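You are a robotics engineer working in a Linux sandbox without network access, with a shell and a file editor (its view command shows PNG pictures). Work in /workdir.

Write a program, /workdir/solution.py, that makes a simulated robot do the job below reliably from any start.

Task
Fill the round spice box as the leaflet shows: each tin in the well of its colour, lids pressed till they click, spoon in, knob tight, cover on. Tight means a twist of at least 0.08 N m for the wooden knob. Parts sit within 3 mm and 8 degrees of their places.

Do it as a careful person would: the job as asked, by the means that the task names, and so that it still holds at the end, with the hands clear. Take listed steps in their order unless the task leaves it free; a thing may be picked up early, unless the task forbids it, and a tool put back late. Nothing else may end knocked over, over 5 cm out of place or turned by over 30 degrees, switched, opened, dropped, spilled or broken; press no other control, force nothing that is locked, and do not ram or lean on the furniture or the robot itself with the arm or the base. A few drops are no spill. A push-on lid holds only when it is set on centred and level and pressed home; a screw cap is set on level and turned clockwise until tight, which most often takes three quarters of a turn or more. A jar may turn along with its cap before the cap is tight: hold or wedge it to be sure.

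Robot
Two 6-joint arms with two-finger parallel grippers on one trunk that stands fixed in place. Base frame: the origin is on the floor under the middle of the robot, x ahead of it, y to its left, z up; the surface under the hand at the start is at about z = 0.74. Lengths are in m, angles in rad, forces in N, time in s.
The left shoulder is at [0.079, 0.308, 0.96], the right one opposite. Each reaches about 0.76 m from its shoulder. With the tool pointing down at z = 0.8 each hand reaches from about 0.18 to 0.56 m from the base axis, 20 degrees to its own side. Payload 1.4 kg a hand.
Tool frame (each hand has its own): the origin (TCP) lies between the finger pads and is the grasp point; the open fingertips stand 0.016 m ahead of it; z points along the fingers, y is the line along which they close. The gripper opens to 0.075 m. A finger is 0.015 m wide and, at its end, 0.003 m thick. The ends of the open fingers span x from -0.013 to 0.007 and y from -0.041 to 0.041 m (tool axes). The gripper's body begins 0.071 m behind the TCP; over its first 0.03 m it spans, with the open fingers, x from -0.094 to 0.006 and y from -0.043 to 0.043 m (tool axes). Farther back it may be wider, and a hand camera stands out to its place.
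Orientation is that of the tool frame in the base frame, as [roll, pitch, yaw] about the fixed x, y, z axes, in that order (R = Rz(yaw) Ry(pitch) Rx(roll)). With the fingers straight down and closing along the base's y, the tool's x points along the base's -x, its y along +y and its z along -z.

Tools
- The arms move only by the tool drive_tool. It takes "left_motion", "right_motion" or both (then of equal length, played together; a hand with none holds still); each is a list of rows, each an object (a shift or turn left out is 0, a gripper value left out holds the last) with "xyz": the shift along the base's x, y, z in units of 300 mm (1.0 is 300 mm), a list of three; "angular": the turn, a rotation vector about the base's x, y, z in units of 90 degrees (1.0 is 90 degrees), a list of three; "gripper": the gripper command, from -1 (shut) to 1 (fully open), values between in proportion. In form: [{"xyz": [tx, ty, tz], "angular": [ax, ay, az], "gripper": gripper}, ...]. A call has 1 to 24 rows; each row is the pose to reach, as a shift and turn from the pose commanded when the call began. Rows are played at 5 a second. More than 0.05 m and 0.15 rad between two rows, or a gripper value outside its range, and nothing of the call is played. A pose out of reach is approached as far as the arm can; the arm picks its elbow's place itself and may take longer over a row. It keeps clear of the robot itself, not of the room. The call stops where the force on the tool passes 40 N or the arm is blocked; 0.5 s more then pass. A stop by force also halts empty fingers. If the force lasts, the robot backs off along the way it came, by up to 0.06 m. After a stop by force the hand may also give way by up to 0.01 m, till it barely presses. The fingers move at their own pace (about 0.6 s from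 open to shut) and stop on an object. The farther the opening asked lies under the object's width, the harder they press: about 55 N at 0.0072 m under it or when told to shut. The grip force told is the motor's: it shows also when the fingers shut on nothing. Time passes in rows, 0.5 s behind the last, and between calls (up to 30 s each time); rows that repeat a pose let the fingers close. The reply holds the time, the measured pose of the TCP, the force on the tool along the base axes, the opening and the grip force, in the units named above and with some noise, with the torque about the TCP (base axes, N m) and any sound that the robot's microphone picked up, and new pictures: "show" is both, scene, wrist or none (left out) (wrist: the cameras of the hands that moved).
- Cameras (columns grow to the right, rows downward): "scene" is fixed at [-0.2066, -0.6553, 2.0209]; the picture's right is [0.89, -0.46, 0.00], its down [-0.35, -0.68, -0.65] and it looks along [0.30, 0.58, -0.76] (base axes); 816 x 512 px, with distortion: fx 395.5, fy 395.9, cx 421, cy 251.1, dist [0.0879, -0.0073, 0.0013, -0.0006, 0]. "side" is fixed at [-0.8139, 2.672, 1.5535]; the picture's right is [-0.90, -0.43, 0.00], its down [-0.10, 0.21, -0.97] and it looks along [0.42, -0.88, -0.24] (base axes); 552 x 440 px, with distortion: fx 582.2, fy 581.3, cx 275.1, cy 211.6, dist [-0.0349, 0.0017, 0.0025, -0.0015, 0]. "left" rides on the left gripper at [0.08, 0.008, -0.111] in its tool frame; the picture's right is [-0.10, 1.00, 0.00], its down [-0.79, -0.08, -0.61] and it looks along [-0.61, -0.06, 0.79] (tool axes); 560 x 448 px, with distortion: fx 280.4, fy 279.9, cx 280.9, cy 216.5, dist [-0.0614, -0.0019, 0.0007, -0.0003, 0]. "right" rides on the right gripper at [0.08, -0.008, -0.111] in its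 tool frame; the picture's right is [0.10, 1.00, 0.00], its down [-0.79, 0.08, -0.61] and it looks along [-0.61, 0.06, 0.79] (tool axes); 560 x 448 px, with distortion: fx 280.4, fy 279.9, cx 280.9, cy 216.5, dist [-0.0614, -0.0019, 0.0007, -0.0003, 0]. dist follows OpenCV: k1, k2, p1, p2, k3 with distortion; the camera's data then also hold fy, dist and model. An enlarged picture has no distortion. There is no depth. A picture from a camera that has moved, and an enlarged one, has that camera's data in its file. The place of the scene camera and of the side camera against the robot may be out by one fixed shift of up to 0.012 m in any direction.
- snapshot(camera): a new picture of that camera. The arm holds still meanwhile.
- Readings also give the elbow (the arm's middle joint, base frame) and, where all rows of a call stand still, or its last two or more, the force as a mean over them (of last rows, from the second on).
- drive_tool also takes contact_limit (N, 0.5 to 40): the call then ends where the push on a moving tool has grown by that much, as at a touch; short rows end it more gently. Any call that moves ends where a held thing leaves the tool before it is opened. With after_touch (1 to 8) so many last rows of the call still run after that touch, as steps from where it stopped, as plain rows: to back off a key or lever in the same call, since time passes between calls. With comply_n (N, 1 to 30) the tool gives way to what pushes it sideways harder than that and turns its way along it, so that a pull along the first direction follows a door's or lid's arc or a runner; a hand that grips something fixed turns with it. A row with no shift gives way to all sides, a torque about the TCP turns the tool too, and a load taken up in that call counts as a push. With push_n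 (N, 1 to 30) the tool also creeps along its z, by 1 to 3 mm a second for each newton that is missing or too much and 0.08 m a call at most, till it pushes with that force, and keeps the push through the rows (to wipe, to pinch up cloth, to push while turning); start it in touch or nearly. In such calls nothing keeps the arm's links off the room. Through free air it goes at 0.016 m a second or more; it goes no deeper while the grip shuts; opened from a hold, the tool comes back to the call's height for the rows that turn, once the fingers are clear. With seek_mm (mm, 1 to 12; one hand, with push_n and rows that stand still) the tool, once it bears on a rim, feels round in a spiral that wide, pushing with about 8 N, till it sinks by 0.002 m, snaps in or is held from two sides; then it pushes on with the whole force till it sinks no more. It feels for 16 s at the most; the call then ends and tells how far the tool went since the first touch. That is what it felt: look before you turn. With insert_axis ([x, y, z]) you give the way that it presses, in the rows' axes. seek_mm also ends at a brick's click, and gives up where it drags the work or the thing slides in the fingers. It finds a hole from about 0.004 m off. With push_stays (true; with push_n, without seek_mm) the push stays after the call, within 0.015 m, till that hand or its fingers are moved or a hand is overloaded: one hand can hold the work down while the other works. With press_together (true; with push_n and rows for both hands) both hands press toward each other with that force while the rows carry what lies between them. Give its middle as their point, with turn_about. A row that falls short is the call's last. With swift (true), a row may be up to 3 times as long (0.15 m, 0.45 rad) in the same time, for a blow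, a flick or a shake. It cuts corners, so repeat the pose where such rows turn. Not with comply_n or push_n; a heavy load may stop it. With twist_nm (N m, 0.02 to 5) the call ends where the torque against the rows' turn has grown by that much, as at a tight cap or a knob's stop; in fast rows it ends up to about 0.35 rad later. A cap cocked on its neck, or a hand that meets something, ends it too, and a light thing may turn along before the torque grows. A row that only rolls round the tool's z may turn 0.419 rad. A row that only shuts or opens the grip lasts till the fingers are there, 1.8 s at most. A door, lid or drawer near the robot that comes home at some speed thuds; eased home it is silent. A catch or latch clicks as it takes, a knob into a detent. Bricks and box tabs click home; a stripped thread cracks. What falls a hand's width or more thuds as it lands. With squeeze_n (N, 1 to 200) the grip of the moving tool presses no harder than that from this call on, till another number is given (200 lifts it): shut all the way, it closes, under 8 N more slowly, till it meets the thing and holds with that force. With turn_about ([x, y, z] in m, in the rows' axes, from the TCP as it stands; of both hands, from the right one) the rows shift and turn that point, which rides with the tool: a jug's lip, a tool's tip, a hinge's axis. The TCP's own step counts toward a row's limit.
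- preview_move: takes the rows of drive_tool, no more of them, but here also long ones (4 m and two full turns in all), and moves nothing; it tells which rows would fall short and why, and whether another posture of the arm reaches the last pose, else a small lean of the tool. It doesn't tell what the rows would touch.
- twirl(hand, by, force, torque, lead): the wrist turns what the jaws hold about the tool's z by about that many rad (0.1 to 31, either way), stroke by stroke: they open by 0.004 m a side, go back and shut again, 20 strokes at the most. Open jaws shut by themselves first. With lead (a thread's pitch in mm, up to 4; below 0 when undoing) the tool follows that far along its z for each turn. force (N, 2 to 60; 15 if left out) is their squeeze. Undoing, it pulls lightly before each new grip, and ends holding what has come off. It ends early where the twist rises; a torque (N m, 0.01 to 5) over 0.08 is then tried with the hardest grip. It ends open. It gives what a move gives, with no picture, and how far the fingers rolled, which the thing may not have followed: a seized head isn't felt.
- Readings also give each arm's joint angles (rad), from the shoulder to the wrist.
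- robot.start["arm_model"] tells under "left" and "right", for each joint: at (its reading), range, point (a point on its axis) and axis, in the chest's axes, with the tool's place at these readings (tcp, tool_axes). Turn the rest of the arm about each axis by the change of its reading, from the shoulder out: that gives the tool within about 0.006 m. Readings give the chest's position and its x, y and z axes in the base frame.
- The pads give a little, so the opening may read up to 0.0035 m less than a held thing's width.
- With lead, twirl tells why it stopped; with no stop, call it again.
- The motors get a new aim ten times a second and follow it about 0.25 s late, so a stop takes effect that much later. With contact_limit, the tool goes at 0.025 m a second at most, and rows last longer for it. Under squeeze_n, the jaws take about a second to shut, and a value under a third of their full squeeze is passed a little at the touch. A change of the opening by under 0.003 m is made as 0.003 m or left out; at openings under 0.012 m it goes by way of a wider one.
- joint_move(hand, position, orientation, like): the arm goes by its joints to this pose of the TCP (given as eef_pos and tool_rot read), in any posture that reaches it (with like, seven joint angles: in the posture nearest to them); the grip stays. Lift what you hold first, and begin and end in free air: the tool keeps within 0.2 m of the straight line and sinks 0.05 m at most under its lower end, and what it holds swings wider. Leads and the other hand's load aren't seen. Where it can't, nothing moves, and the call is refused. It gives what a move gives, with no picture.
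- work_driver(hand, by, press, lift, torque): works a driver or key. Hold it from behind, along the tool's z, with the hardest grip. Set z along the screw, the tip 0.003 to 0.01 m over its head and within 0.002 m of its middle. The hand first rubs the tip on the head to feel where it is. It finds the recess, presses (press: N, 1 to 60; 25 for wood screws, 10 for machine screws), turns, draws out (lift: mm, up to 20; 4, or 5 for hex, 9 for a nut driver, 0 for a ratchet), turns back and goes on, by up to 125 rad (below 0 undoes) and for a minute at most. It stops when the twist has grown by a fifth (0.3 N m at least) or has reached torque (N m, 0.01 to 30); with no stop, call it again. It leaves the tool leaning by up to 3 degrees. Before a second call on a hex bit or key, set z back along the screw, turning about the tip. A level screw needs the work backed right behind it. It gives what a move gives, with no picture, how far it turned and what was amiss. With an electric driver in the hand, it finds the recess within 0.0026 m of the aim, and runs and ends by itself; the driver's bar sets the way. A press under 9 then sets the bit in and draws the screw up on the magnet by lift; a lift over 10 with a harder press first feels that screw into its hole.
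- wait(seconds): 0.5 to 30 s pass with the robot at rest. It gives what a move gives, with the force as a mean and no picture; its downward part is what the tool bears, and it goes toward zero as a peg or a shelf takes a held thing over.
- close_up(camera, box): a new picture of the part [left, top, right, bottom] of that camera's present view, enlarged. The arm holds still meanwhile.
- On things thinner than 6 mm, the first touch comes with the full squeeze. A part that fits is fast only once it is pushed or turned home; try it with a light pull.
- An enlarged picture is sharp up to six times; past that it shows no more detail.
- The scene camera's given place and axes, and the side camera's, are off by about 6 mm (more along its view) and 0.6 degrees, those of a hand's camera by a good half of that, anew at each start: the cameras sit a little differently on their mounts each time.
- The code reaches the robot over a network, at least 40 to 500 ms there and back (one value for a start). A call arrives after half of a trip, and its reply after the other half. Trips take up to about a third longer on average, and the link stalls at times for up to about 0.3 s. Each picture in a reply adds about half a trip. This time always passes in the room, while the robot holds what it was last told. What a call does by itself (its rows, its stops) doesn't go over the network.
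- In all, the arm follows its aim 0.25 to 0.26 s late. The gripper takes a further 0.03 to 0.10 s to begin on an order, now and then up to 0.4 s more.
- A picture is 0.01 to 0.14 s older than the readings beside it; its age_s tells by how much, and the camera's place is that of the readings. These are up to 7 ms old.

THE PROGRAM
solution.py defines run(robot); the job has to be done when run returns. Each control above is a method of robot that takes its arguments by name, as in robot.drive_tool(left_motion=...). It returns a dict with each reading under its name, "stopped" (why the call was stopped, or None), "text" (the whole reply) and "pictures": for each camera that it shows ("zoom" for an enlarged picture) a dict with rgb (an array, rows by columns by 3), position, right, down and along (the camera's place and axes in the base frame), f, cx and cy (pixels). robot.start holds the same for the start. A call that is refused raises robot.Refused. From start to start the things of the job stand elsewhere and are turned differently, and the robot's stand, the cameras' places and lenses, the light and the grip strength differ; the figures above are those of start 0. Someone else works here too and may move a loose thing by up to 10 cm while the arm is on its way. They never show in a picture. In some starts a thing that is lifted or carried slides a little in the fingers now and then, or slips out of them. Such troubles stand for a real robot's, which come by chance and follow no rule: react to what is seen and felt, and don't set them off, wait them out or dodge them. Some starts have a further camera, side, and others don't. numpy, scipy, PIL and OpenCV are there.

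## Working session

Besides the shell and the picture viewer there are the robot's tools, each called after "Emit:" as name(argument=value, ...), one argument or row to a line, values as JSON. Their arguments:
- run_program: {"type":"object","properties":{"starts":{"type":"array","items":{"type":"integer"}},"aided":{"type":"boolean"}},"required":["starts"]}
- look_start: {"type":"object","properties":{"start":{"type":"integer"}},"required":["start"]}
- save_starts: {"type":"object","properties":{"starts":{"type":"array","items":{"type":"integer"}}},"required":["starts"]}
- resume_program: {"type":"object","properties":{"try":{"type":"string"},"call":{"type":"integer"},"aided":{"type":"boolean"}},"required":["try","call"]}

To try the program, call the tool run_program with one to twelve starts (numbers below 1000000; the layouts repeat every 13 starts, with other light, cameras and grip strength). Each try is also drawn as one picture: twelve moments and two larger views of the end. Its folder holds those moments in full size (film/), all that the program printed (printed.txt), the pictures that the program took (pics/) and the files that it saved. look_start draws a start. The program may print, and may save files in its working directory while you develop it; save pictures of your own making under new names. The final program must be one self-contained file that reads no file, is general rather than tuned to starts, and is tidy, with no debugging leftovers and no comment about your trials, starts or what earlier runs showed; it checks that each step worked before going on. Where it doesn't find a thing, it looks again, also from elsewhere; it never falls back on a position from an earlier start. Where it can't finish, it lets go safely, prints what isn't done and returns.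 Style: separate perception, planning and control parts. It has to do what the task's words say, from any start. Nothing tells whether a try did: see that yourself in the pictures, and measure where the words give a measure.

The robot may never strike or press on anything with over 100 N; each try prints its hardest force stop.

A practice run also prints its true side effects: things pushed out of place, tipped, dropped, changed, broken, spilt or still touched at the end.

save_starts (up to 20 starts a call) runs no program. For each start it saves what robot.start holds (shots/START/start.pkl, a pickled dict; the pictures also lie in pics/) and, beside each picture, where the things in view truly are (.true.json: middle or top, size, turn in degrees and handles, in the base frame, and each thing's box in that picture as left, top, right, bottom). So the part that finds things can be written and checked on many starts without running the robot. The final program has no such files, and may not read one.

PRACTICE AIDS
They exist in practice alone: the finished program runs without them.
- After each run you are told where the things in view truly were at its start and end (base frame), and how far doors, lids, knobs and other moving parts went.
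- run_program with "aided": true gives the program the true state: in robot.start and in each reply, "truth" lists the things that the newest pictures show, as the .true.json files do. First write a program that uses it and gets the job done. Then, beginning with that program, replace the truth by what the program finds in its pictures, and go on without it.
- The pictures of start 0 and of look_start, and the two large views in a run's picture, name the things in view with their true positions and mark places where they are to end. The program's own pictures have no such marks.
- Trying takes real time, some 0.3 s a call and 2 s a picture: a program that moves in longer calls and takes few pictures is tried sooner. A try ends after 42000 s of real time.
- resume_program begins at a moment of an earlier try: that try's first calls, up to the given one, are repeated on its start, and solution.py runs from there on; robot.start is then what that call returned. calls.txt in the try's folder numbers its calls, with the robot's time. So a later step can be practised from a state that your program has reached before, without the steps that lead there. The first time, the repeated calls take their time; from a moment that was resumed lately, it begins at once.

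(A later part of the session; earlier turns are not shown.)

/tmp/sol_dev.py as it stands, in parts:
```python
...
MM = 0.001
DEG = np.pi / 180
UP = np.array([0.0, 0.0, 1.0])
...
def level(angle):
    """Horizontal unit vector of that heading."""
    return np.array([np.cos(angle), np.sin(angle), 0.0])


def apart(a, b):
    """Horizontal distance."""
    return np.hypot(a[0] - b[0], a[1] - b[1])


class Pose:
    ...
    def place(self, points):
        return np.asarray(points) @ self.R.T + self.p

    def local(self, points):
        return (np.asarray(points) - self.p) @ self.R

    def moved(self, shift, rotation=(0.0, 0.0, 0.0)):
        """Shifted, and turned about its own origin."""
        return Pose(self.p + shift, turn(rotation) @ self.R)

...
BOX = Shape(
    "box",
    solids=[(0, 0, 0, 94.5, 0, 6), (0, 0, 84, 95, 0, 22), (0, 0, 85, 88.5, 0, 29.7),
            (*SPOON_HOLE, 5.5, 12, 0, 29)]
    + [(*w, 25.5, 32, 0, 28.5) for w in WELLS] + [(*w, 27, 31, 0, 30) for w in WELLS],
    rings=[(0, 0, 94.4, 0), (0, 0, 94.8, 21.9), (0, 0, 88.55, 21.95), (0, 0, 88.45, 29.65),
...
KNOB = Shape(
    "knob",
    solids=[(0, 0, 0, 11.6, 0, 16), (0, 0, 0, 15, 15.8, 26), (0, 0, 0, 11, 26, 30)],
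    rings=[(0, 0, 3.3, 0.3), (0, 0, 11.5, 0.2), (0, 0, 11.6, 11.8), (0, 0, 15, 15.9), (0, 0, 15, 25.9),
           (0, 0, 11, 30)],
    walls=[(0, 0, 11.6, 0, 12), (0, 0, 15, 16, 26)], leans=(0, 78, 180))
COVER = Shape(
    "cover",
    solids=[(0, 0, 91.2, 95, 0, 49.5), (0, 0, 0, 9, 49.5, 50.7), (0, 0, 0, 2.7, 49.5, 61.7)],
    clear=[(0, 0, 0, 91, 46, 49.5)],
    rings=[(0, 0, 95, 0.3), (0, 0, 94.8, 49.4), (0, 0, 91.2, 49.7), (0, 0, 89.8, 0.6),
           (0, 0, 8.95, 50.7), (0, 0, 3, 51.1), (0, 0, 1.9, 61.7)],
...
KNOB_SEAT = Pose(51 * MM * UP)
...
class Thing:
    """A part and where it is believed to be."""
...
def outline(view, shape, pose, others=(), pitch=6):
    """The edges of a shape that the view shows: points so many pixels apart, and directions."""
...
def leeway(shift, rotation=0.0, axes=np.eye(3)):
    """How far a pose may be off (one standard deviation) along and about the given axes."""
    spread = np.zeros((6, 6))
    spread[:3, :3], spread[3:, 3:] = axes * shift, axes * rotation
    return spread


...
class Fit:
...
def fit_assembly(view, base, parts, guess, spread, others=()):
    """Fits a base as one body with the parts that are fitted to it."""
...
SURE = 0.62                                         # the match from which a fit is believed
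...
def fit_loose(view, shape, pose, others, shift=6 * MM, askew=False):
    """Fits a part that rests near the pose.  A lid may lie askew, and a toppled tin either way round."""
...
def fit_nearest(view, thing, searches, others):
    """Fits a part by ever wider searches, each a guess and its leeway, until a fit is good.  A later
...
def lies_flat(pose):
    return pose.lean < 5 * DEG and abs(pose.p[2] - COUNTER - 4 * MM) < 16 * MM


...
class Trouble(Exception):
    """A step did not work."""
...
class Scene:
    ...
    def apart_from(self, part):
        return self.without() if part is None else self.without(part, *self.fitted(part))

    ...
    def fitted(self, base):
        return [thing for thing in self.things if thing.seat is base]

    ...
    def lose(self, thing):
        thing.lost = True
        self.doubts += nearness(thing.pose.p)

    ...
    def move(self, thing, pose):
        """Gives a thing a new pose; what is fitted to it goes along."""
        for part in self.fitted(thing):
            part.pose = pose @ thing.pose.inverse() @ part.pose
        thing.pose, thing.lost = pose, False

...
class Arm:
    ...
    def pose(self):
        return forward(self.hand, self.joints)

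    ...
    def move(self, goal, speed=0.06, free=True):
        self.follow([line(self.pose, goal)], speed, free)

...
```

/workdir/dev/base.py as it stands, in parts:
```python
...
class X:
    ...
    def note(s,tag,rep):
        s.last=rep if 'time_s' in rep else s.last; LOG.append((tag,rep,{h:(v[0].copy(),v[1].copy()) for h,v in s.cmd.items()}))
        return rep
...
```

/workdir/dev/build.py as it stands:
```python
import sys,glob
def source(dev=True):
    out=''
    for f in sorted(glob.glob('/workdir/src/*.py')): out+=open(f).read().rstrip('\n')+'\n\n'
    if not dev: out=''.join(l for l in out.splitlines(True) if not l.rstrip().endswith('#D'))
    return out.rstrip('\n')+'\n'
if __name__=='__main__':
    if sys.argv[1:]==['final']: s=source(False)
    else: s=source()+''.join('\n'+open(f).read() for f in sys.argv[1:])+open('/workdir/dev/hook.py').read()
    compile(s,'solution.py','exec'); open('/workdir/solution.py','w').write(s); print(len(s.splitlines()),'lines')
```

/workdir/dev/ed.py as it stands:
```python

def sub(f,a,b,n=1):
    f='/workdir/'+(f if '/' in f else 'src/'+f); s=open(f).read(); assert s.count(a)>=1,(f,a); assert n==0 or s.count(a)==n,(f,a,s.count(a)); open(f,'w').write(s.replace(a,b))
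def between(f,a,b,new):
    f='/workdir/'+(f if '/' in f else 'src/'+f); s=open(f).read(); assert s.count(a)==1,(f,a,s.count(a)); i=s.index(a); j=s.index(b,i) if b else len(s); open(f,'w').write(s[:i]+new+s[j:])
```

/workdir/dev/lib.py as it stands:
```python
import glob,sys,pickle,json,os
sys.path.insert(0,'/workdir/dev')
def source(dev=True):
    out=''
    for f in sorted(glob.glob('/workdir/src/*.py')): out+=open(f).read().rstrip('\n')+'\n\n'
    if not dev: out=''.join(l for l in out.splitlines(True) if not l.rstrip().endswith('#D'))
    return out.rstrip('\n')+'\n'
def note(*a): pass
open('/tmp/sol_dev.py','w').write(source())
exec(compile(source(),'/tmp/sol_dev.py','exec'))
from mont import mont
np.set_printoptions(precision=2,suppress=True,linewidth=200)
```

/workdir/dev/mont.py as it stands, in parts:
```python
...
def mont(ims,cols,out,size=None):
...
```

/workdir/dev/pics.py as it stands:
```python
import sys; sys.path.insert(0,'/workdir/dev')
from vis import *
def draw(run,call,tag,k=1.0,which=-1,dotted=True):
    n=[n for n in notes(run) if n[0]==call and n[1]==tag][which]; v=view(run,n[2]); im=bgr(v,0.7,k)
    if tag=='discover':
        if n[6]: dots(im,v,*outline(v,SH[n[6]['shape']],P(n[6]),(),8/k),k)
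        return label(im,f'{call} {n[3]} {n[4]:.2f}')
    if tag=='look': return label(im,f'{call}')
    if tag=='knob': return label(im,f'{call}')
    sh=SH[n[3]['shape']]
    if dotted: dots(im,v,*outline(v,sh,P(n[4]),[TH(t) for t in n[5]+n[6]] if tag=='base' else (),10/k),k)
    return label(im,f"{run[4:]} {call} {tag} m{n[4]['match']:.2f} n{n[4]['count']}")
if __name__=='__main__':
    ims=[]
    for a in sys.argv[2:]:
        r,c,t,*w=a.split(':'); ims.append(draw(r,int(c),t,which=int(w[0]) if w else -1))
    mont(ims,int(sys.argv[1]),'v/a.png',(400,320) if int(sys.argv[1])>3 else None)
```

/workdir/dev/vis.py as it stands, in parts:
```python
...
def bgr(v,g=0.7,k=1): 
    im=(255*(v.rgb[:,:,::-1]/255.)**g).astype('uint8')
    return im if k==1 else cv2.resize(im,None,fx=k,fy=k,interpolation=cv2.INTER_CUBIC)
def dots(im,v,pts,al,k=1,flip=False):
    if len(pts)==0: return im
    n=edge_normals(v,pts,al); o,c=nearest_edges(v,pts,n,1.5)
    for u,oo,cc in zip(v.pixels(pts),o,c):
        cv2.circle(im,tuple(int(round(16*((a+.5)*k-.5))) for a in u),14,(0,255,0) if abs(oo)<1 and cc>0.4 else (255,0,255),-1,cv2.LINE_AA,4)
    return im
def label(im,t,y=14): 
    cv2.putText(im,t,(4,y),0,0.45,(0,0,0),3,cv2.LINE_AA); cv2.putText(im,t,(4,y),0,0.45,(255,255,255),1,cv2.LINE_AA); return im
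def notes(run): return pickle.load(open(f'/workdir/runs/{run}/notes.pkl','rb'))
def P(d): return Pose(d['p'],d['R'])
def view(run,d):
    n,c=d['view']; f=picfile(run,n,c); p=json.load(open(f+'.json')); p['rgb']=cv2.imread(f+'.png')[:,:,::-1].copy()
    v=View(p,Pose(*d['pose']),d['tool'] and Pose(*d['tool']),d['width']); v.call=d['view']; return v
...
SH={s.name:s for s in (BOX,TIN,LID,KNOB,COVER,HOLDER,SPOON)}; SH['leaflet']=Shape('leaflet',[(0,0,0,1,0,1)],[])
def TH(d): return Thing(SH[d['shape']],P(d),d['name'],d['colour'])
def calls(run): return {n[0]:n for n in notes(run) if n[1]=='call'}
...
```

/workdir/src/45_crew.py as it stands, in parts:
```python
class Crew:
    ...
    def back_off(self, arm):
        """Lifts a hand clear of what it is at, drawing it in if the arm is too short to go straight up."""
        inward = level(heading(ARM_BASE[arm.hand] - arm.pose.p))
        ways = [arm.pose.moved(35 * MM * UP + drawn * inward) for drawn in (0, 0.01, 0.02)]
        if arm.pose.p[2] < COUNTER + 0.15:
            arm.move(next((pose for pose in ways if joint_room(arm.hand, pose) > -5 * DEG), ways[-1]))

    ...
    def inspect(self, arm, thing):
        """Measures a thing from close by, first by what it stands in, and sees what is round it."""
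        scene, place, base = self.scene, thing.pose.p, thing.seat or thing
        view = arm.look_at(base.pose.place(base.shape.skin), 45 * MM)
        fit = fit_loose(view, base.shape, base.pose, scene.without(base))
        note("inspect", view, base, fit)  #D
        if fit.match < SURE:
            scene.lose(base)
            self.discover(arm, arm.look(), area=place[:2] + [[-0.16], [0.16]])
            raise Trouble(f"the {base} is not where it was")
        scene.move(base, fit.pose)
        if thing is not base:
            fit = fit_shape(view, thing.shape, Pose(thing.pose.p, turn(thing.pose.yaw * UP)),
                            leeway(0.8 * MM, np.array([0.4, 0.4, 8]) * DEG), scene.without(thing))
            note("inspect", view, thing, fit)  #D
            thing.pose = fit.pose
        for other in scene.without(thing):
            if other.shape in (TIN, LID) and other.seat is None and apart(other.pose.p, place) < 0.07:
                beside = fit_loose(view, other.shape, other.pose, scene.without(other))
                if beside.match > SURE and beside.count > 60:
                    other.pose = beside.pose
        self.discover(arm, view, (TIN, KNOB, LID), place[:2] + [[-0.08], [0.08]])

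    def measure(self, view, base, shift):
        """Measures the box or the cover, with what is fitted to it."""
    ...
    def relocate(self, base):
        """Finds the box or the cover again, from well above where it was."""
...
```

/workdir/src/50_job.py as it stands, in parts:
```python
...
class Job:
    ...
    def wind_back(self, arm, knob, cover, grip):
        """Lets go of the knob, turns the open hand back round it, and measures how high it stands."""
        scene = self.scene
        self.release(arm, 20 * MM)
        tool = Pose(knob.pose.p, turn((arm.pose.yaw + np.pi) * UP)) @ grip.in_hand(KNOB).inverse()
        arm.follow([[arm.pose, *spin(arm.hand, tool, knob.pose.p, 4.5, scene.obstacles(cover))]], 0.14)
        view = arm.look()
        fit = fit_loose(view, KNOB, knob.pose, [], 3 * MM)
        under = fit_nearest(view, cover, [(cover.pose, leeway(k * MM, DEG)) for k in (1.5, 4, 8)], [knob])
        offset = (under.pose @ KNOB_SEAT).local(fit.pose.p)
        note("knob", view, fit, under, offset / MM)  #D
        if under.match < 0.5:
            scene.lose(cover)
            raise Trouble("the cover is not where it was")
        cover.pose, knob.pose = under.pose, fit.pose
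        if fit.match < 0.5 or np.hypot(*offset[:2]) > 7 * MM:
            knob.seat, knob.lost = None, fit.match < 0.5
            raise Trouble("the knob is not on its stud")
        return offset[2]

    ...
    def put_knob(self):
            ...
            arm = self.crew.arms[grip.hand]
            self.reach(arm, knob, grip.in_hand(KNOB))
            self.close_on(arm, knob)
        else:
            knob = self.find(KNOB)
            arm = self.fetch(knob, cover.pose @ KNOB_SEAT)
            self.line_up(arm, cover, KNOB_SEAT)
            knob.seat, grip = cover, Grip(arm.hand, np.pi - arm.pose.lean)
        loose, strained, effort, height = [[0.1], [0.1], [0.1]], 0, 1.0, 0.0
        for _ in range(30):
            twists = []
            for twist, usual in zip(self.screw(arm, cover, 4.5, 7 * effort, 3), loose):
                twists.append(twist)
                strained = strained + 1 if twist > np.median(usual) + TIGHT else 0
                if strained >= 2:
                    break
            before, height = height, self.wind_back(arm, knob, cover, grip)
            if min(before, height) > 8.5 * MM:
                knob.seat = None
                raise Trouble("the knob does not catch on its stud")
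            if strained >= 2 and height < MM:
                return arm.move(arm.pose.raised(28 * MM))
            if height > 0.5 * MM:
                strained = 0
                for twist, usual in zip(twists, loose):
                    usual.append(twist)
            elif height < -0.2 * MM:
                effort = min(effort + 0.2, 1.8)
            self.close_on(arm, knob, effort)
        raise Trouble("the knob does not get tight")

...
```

```bash
cd /workdir && python dev/log.py 034_start171 570 625 plan,trouble,knob,gripped,follow | cut -c1-130 | tail -22; cat > /tmp/c.py <<'EOF'
import sys; sys.path.insert(0,'/workdir/dev')
from pics import *
r='034_start156'
ims=[draw(r,c,'inspect',1.5) for c in (521,552)]
for c in (463,481):
    n=[n for n in notes(r) if n[0]==c and n[1]=='knob'][0]; v=view(r,n[2]); ims.append(label(dots(bgr(v,0.7,1.5),v,*outline(v,COVER,P(n[4]),(),7),1.5),str(c)))
mont(ims,2,'v/a.png')
EOF
python /tmp/c.py
```

```text
591 knob 0.86 0.80 [0.1 1.1 0.1]
592 gripped right w 28.6 pinch at [-0.3  0.2 21.1] q [ -7.  67.  35.  81. -21. -96.]
593 follow r [ 0.15  0.01  0.31 -0.59  0.08 -0.41] [ 1 -1  1 -1  1  1] [ 1.1  0.7 -1.2]
594 follow r [ 0.11  0.3   0.06 -0.36  0.12 -0.44] [ 1  1 -1  1  1  1] [ 0.4  0.3 -2.5]
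595 follow r [-0.12  0.13  0.29 -0.21 -0.39 -0.82] [ 1  1 -1  1  1  1] [-1.2  0.2 -2.5]
599 follow r [ 0.01  0.39 -0.05  0.52  0.09  0.05] [-1  1 -1  1 -1 -1] [-2.9  0.2 -3.1]
600 knob 0.88 0.81 [ 0.1  1.2 -0.5]
601 gripped right w 28.8 pinch at [-1.1 -0.3 18. ] q [ -7.  67.  36.  81. -21. -97.]
602 follow r [ 0.08  0.1   0.11 -0.16 -0.54 -1.88] [ 1 -1  1 -1  1  1] [ 0.7  1.  -1.2]
603 follow r [ 0.08  0.72 -0.77 -0.23 -0.84 -2.23] [ 1  1 -1  1  1  1] [ 2.6  1.5 -2.3]
606 follow r [ 0.09  0.29 -0.09  0.29  0.09 -0.01] [-1  1 -1  1 -1 -1] [-1.5  0.7 -2.1]
607 knob 0.84 0.80 [ 0.1  1.3 -0.6]
608 follow r [-0.04 -0.79  3.24 -1.39 -0.03 -0.27] [-1  1 -1  1 -1 -1] [-3.8  0.2 -7.1]
608 plan cover [ 570.7 -339.6  748.5] right 22 None
610 trouble the right arm stopped: out of reach
613 follow r [-0.08 -0.68  1.57 -1.61 -0.05  0.09] [-1 -1  1 -1  0  0] [ 1.6 -0.7 -1.3]
614 plan cover [ 570.7 -339.6  748.5] right 28 None
615 follow r [-0.21  0.16  0.14 -0.14  0.12 -0.14] [ 1 -1  1 -1  1  1] [-0.6 -2.3 -2. ]
617 follow r [-0.06  0.49  0.05 -0.01  0.23  0.4 ] [ 1  1  1 -1  1  1] [-1.4 -0.7 -4.5]
620 gripped right w 28.6 pinch at [ 0.7  0.1 70. ] q [-5. 44. 80. 29. -2. -4.]
621 follow r [ 0.01  0.04  0.74 -0.27  0.1   0.09] [ 0 -1 -1  1  0  0] [-2.9  0.1 -4. ]
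623 trouble TEST drop row 6 call 623
```

View /workdir/v/a.png

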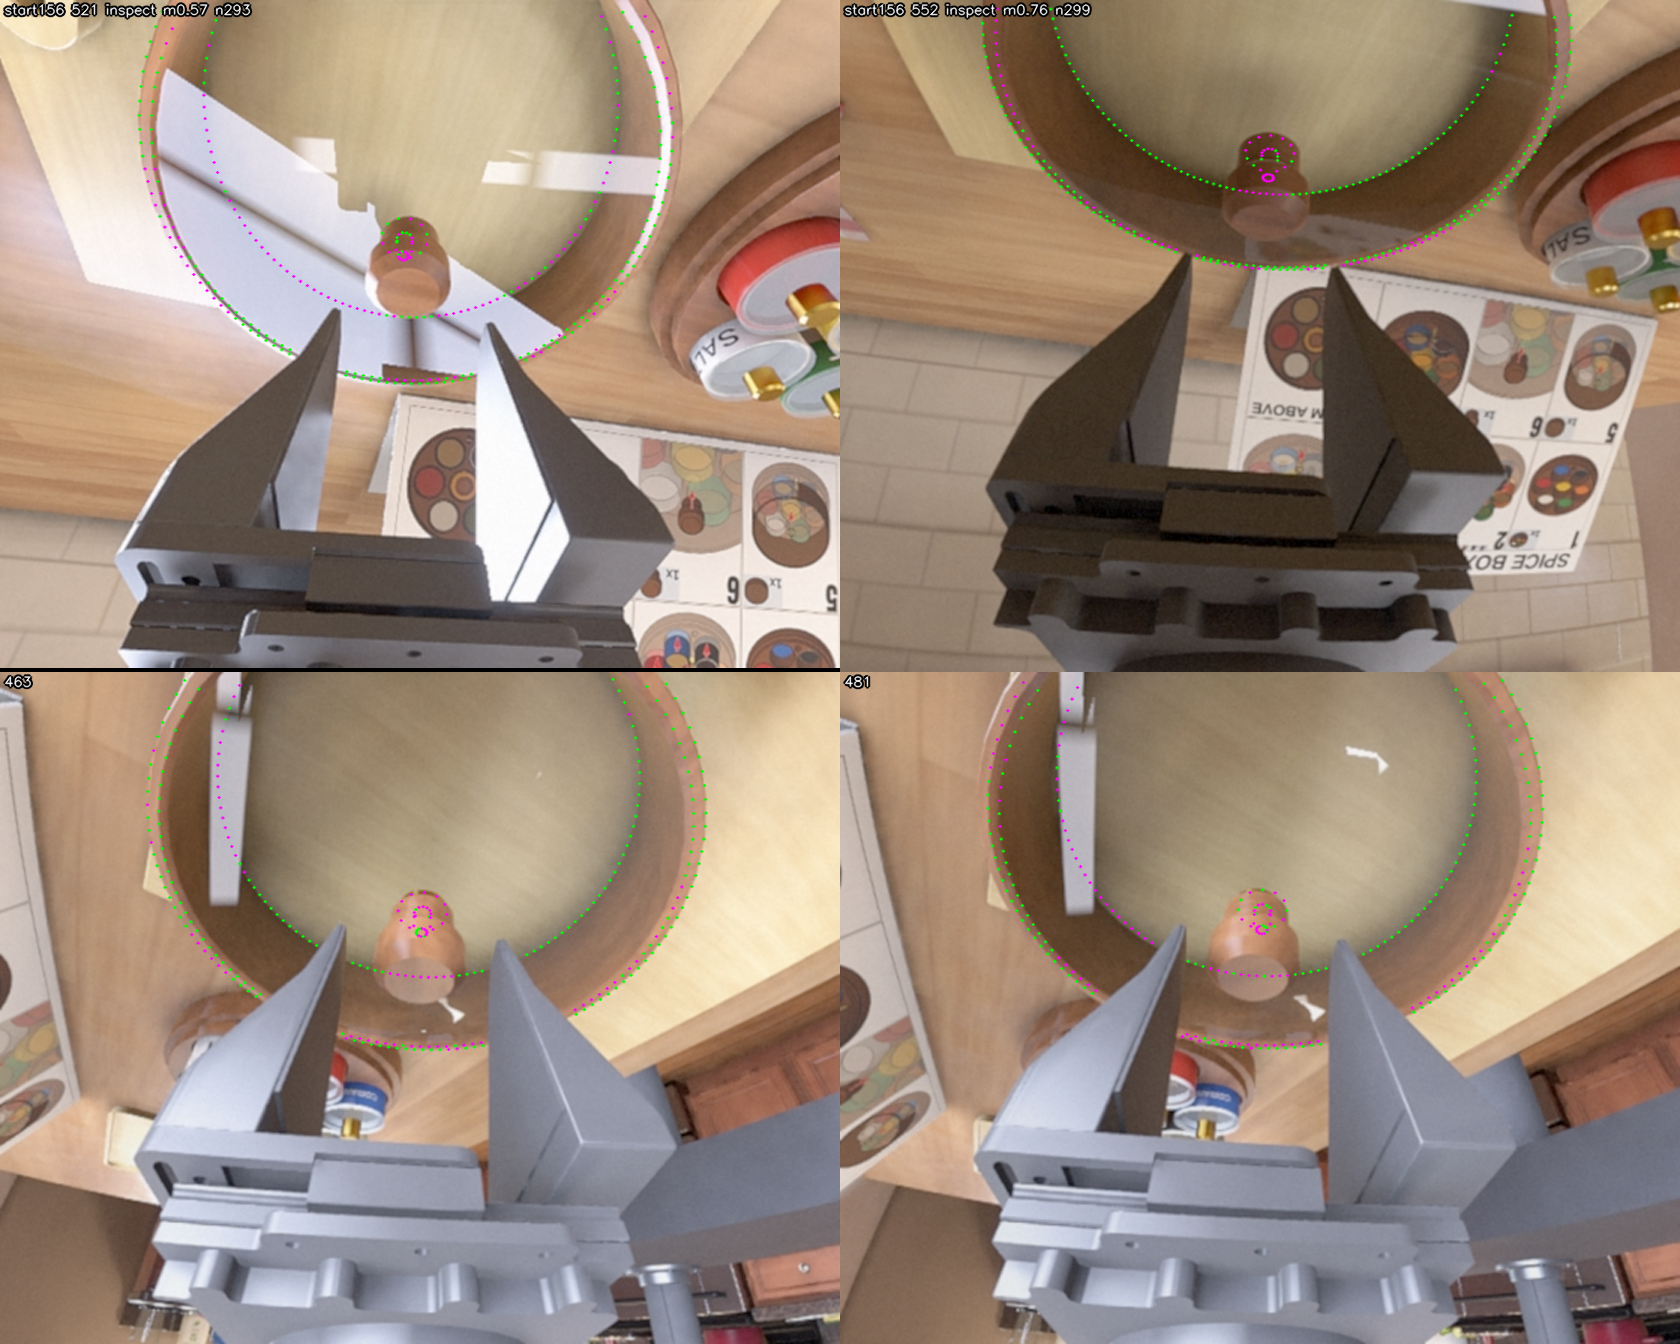

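```bash
cd /workdir && cat > /tmp/e5.py <<'EOF'
import sys; sys.path.insert(0,'/workdir/dev')
from ed import *
sub('45_crew.py','''        if fit.match < SURE:
            scene.lose(base)''','''        if fit.match < (0.48 if base.shape is COVER else SURE):     # glare may hide much of the cover
            scene.lose(base)''')
f='50_job.py'
sub(f,'''        under = fit_nearest(view, cover, [(cover.pose, leeway(k * MM, DEG)) for k in (1.5, 4, 8)], [knob])
''','''        under = max((fit_loose(view, COVER, cover.pose, [knob], k * MM) for k in (1.5, 4, 8)),
                    key=lambda fit: fit.match)
''')
sub(f,'''effort, height = [[0.1], [0.1], [0.1]], 0, 1.0, 0.0''','''effort, heights = [[0.1], [0.1], [0.1]], 0, 1.0, [8 * MM] * 3''')
between(f,'''            before, height = height, self.wind_back''','''            if height > 0.5 * MM:''','''            heights.append(height := self.wind_back(arm, knob, cover, grip))
            if min(heights[-2:]) > 8.5 * MM:
                knob.seat = None
                raise Trouble("the knob does not catch on its stud")
            stalled = heights[-4] - height < 0.7 * MM
            if strained >= 2 and height < (3 if stalled else 1) * MM:
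                return self.crew.back_off(arm)
''')
EOF
python /tmp/e5.py && python dev/build.py && cat > /tmp/c.py <<'EOF'
import sys; sys.path.insert(0,'/workdir/dev')
from vis import *
np.set_printoptions(precision=1,suppress=True,linewidth=220)
M={}
for run in sorted(os.listdir('/workdir/runs')):
    if run<'028' or not os.path.exists(f'/workdir/runs/{run}/notes.pkl'): continue
    N=notes(run)
    for n in N:
        if n[1] in('inspect','held','base','seated') and run[:3] not in('030','031') and not (run[:3]=='034' and n[1]=='seated' and n[3]['shape']=='spoon'): M.setdefault((n[1],n[3]['shape']),[]).append(n[4]['match'])
    K=[n for n in N if n[1]=='knob']
    if not K: continue
    O=np.array([n[5] for n in K]); m=min(n[4]['match'] for n in K)
    if np.ptp(O[:,:2],axis=0).max()>1.2 or m<0.6:
        new=[]
        for a,n in zip(K,K[1:]):
            v=view(run,n[2]); u=max((fit_loose(v,COVER,P(a[4]),[Thing(KNOB,P(n[3]))],k*MM) for k in (1.5,4,8)),key=lambda f:f.match); new.append((u.pose@KNOB_SEAT).local(n[3]['p'])[2]/MM)
        print(run,'%.2f'%m,O[1:,2],np.array(new))
for k,v in sorted(M.items()):
    v=np.sort([x for x in v if x>0]); print(k,len(v),np.array2string(v[:9],precision=2),'med %.2f'%np.median(v))
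EOF
python /tmp/c.py
```

```text
2308 lines
028_start106 0.67 [ 4.9  4.7  3.7  3.3  3.   2.2  1.9  1.5  0.9  0.9  0.4 -0.4 -0.8 -0.9] [ 4.9  4.7  3.7  3.3  3.   2.2  1.9  1.5  0.9  0.9  0.4 -0.4 -0.8 -0.9]
034_start156 0.60 [ 4.9  4.3  3.5  3.   4.7  4.   3.6  2.8 -0.1 -0.2] [ 4.9  4.4  3.5  3.   4.7  4.   1.4  2.8 -0.2 -0.2]
('base', 'box') 5430 [0.45 0.45 0.45 0.45 0.46 0.46 0.47 0.48 0.48] med 0.70
('base', 'cover') 267 [0.4  0.49 0.61 0.62 0.64 0.64 0.65 0.65 0.65] med 0.82
('held', 'cover') 111 [0.63 0.63 0.63 0.63 0.64 0.65 0.65 0.65 0.65] med 0.80
('held', 'knob') 122 [0.78 0.8  0.8  0.8  0.81 0.82 0.82 0.82 0.83] med 0.89
('held', 'lid') 884 [0.61 0.62 0.63 0.64 0.65 0.65 0.65 0.65 0.65] med 0.77
('held', 'spoon') 136 [0.46 0.54 0.56 0.57 0.58 0.58 0.61 0.63 0.63] med 0.84
('held', 'tin') 947 [0.62 0.64 0.64 0.65 0.66 0.66 0.66 0.66 0.67] med 0.81
('inspect', 'cover') 54 [0.57 0.57 0.58 0.6  0.64 0.65 0.66 0.67 0.69] med 0.77
('inspect', 'knob') 46 [0.23 0.75 0.75 0.76 0.76 0.78 0.78 0.83 0.83] med 0.90
('inspect', 'lid') 276 [0.18 0.19 0.24 0.72 0.73 0.73 0.73 0.74 0.74] med 0.84
('inspect', 'spoon') 45 [0.25 0.54 0.6  0.61 0.62 0.63 0.64 0.65 0.65] med 0.72
('inspect', 'spoon holder') 37 [0.75 0.8  0.8  0.81 0.81 0.81 0.82 0.82 0.82] med 0.85
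('inspect', 'tin') 313 [0.3  0.31 0.38 0.53 0.74 0.74 0.75 0.75 0.75] med 0.86
('seated', 'cover') 30 [0.66 0.66 0.67 0.68 0.68 0.69 0.73 0.74 0.75] med 0.79
('seated', 'lid') 264 [0.58 0.58 0.58 0.58 0.59 0.6  0.61 0.61 0.61] med 0.79
('seated', 'spoon') 29 [0.46 0.54 0.59 0.61 0.62 0.63 0.63 0.63 0.63] med 0.66
('seated', 'tin') 272 [0.6  0.63 0.67 0.69 0.69 0.7  0.71 0.71 0.71] med 0.86
```

```bash
cd /workdir && cat > /tmp/c.py <<'EOF'
import sys; sys.path.insert(0,'/workdir/dev')
from pics import *
L=[]
for run in sorted(os.listdir('/workdir/runs')):
    if run<'028' or not os.path.exists(f'/workdir/runs/{run}/notes.pkl') or run[:3] in('030','031'): continue
    best=(9,); g=None
    for n in notes(run):
        if n[1]=='gripped': g=n[5]['shape']
        if n[1]=='base' and n[3]['shape']=='box' and 0<n[4]['match']<best[0]: best=(round(n[4]['match'],2),run,n[0],g,n[4]['count'])
    L.append(best)
L.sort(); print(L[:10])
mont([draw(r,c,'base') for _,r,c,*_ in L[:3]],3,'v/a.png')
EOF
python /tmp/c.py
```

```text
[(np.float32(0.45), '028_start115', 567, 'cover', 1648), (np.float32(0.47), '034_start157', 230, 'lid', 1214), (np.float32(0.48), '029_start134', 490, 'cover', 1604), (np.float32(0.48), '032_start152', 539, 'cover', 1645), (np.float32(0.49), '029_start131', 262, 'lid', 1329), (np.float32(0.49), '033_start161', 510, 'cover', 1591), (np.float32(0.5), '032_start144', 538, 'cover', 1774), (np.float32(0.5), '033_start154', 360, 'lid', 1730), (np.float32(0.51), '029_start132', 296, 'lid', 1089), (np.float32(0.51), '033_start174', 239, 'lid', 1134)]
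```

View /workdir/v/a.png

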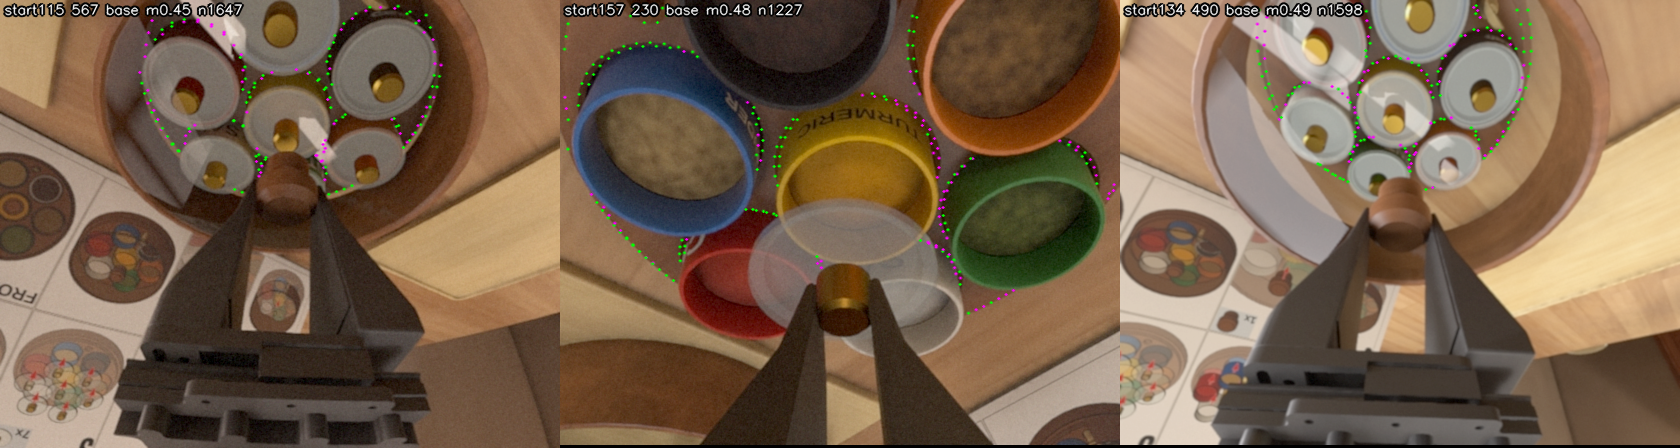

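```bash
cd /workdir && cat > /tmp/c.py <<'EOF'
import sys; sys.path.insert(0,'/workdir/dev')
from vis import *
rng=np.random.default_rng(int(sys.argv[1])); R=[]
for run in sorted(os.listdir('/workdir/runs')):
    if run<'028' or not os.path.exists(f'/workdir/runs/{run}/notes.pkl') or run[:3] in('030','031'): continue
    B=[n for n in notes(run) if n[1]=='base' and n[3]['shape']=='box' and n[4]['match']>0]
    for n in (min(B,key=lambda n:n[4]['match']),*[B[k] for k in rng.integers(len(B),size=2)]):
        v=view(run,n[2]); b=TH(n[3]); d=rng.uniform(0.02,0.09)
        g=P(n[4]).moved(d*level(rng.uniform(0,7)),rng.normal()*8*DEG*UP)
        for sp in leeway(4*MM,4*MM/0.25),leeway(0.7*MM,0.3*DEG):
            f=fit_assembly(v,b,[TH(t) for t in n[6]],g,sp,[TH(t) for t in n[5]]); g=f.pose
        if apart(f.pose.p,n[4]['p'])>4*MM: R.append((f.match,n[4]['match'],apart(f.pose.p,n[4]['p'])/MM,len(n[6])))
R=np.array(sorted(R)); print(len(R),np.percentile(R[:,0],(10,50,75,90,97))); print(R[-5:].T)
EOF
(python /tmp/c.py 0 & python /tmp/c.py 1; wait)
```

```text
106 [0.23 0.32 0.4  0.47 0.61]
[[ 0.6   0.62  0.68  0.68  0.69]
 [ 0.71  0.66  0.7   0.55  0.63]
 [57.93 58.06 57.98 58.29 57.82]
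 [ 2.    2.   11.    9.    9.  ]]
106 [0.24 0.33 0.41 0.46 0.56]
[[ 0.54  0.56  0.58  0.61  0.68]
 [ 0.6   0.55  0.56  0.57  0.69]
 [99.87 57.88 58.95 58.21 59.42]
 [ 7.    7.    7.    7.    7.  ]]
```

```bash
cd /workdir && cat > /tmp/c.py <<'EOF'
import sys; sys.path.insert(0,'/workdir/dev')
from vis import *
rng=np.random.default_rng(3); R=[]; T=[]
def off(a,b,shape): return np.linalg.norm(a.place(shape.skin)-b.place(shape.skin),axis=1).max() if shape is BOX else np.linalg.norm(a.p-b.p)
for run in sorted(os.listdir('/workdir/runs')):
    if run<'028' or not os.path.exists(f'/workdir/runs/{run}/notes.pkl') or run[:3] in('030','031'): continue
    N=notes(run); C=calls(run)
    A=[n for n in N if n[1]=='base' and n[4]['match']>0]
    T+=[(b[4]['match'],off(P(a[3]),P(b[4]),SH[a[3]['shape']])/MM,a[3]['shape']=='box') for a,b in zip(A,A[1:]) if a[0]==b[0]]
    B=[n for n in A if n[3]['shape']=='box']
    for n in [B[k] for k in rng.integers(len(B),size=3)]:
        v=view(run,n[2]); b=TH(n[3]); d=rng.uniform(0.02,0.09)
        g=g0=P(n[4]).moved(d*level(rng.uniform(0,7)),rng.normal()*8*DEG*UP)
        for sp in leeway(4*MM,4*MM/0.25),leeway(0.7*MM,0.3*DEG):
            f=fit_assembly(v,b,[TH(t) for t in n[6]],g,sp,[TH(t) for t in n[5]]); g=f.pose
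        if apart(f.pose.p,n[4]['p'])>4*MM: R.append((f.match*lies_flat(f.pose),off(g0,g,BOX)/MM))
R,T=np.array(R),np.array(T)
print('true shift',np.percentile(T[:,1],(50,90,99,100)),'false',np.percentile(R[:,1],(3,10,50)))
for k in (0,0.005,0.01,0.015):
    print(k,np.sort(T[:,0]-k*T[:,1])[:6],np.percentile(R[:,0]-k*R[:,1],(50,75,90,95,100)))
EOF
python /tmp/c.py
```

```text
true shift [ 1.69  3.79  6.47 12.85] false [ 5.29  9.63 18.59]
0 [0.45 0.45 0.46 0.48 0.48 0.48] [0.34 0.44 0.55 0.58 0.7 ]
0.005 [0.44 0.45 0.45 0.46 0.47 0.47] [0.24 0.37 0.45 0.48 0.59]
0.01 [0.43 0.43 0.44 0.44 0.45 0.45] [0.16 0.26 0.36 0.39 0.5 ]
0.015 [0.41 0.42 0.42 0.43 0.43 0.44] [0.07 0.2  0.28 0.31 0.44]
```

```bash
cd /workdir && cat > /tmp/e6.py <<'EOF'
import sys; sys.path.insert(0,'/workdir/dev')
from ed import *
between('45_crew.py','    def measure(','    def relocate(','''    def measure(self, view, base, shift):
        """Measures the box or the cover, with what is fitted to it.  The farther it seems to have moved,
        the better the fit has to be."""
        scene, skin, fit = self.scene, base.shape.skin, Fit(base.pose)
        for spread in leeway(shift, shift / 0.25), leeway(0.7 * MM, 0.3 * DEG):
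            fit = fit_assembly(view, base, scene.fitted(base), fit.pose, spread, scene.apart_from(base))
        note("base", view, base, fit, scene.apart_from(base), scene.fitted(base))  #D
        moved = np.linalg.norm(fit.pose.place(skin) - base.pose.place(skin), axis=1).max()
        if fit.match < 0.34 + 15 * moved or not lies_flat(fit.pose):
            scene.lose(base)
            raise Trouble(f"the {base} is not where it was")
        scene.move(base, fit.pose)

''')
EOF
python /tmp/e6.py && python dev/build.py; ls runs/034_start156 | head -40 | tr '\n' ' '
```

```text
2310 lines
calls.txt ck_100.pkl ck_120.pkl ck_142.pkl ck_171.pkl ck_188.pkl ck_206.pkl ck_223.pkl ck_244.pkl ck_264.pkl ck_283.pkl ck_307.pkl ck_329.pkl ck_352.pkl ck_373.pkl ck_397.pkl ck_518.pkl ck_607.pkl ck_80.pkl film film.png notes.pkl pics printed.txt solution.py 
```

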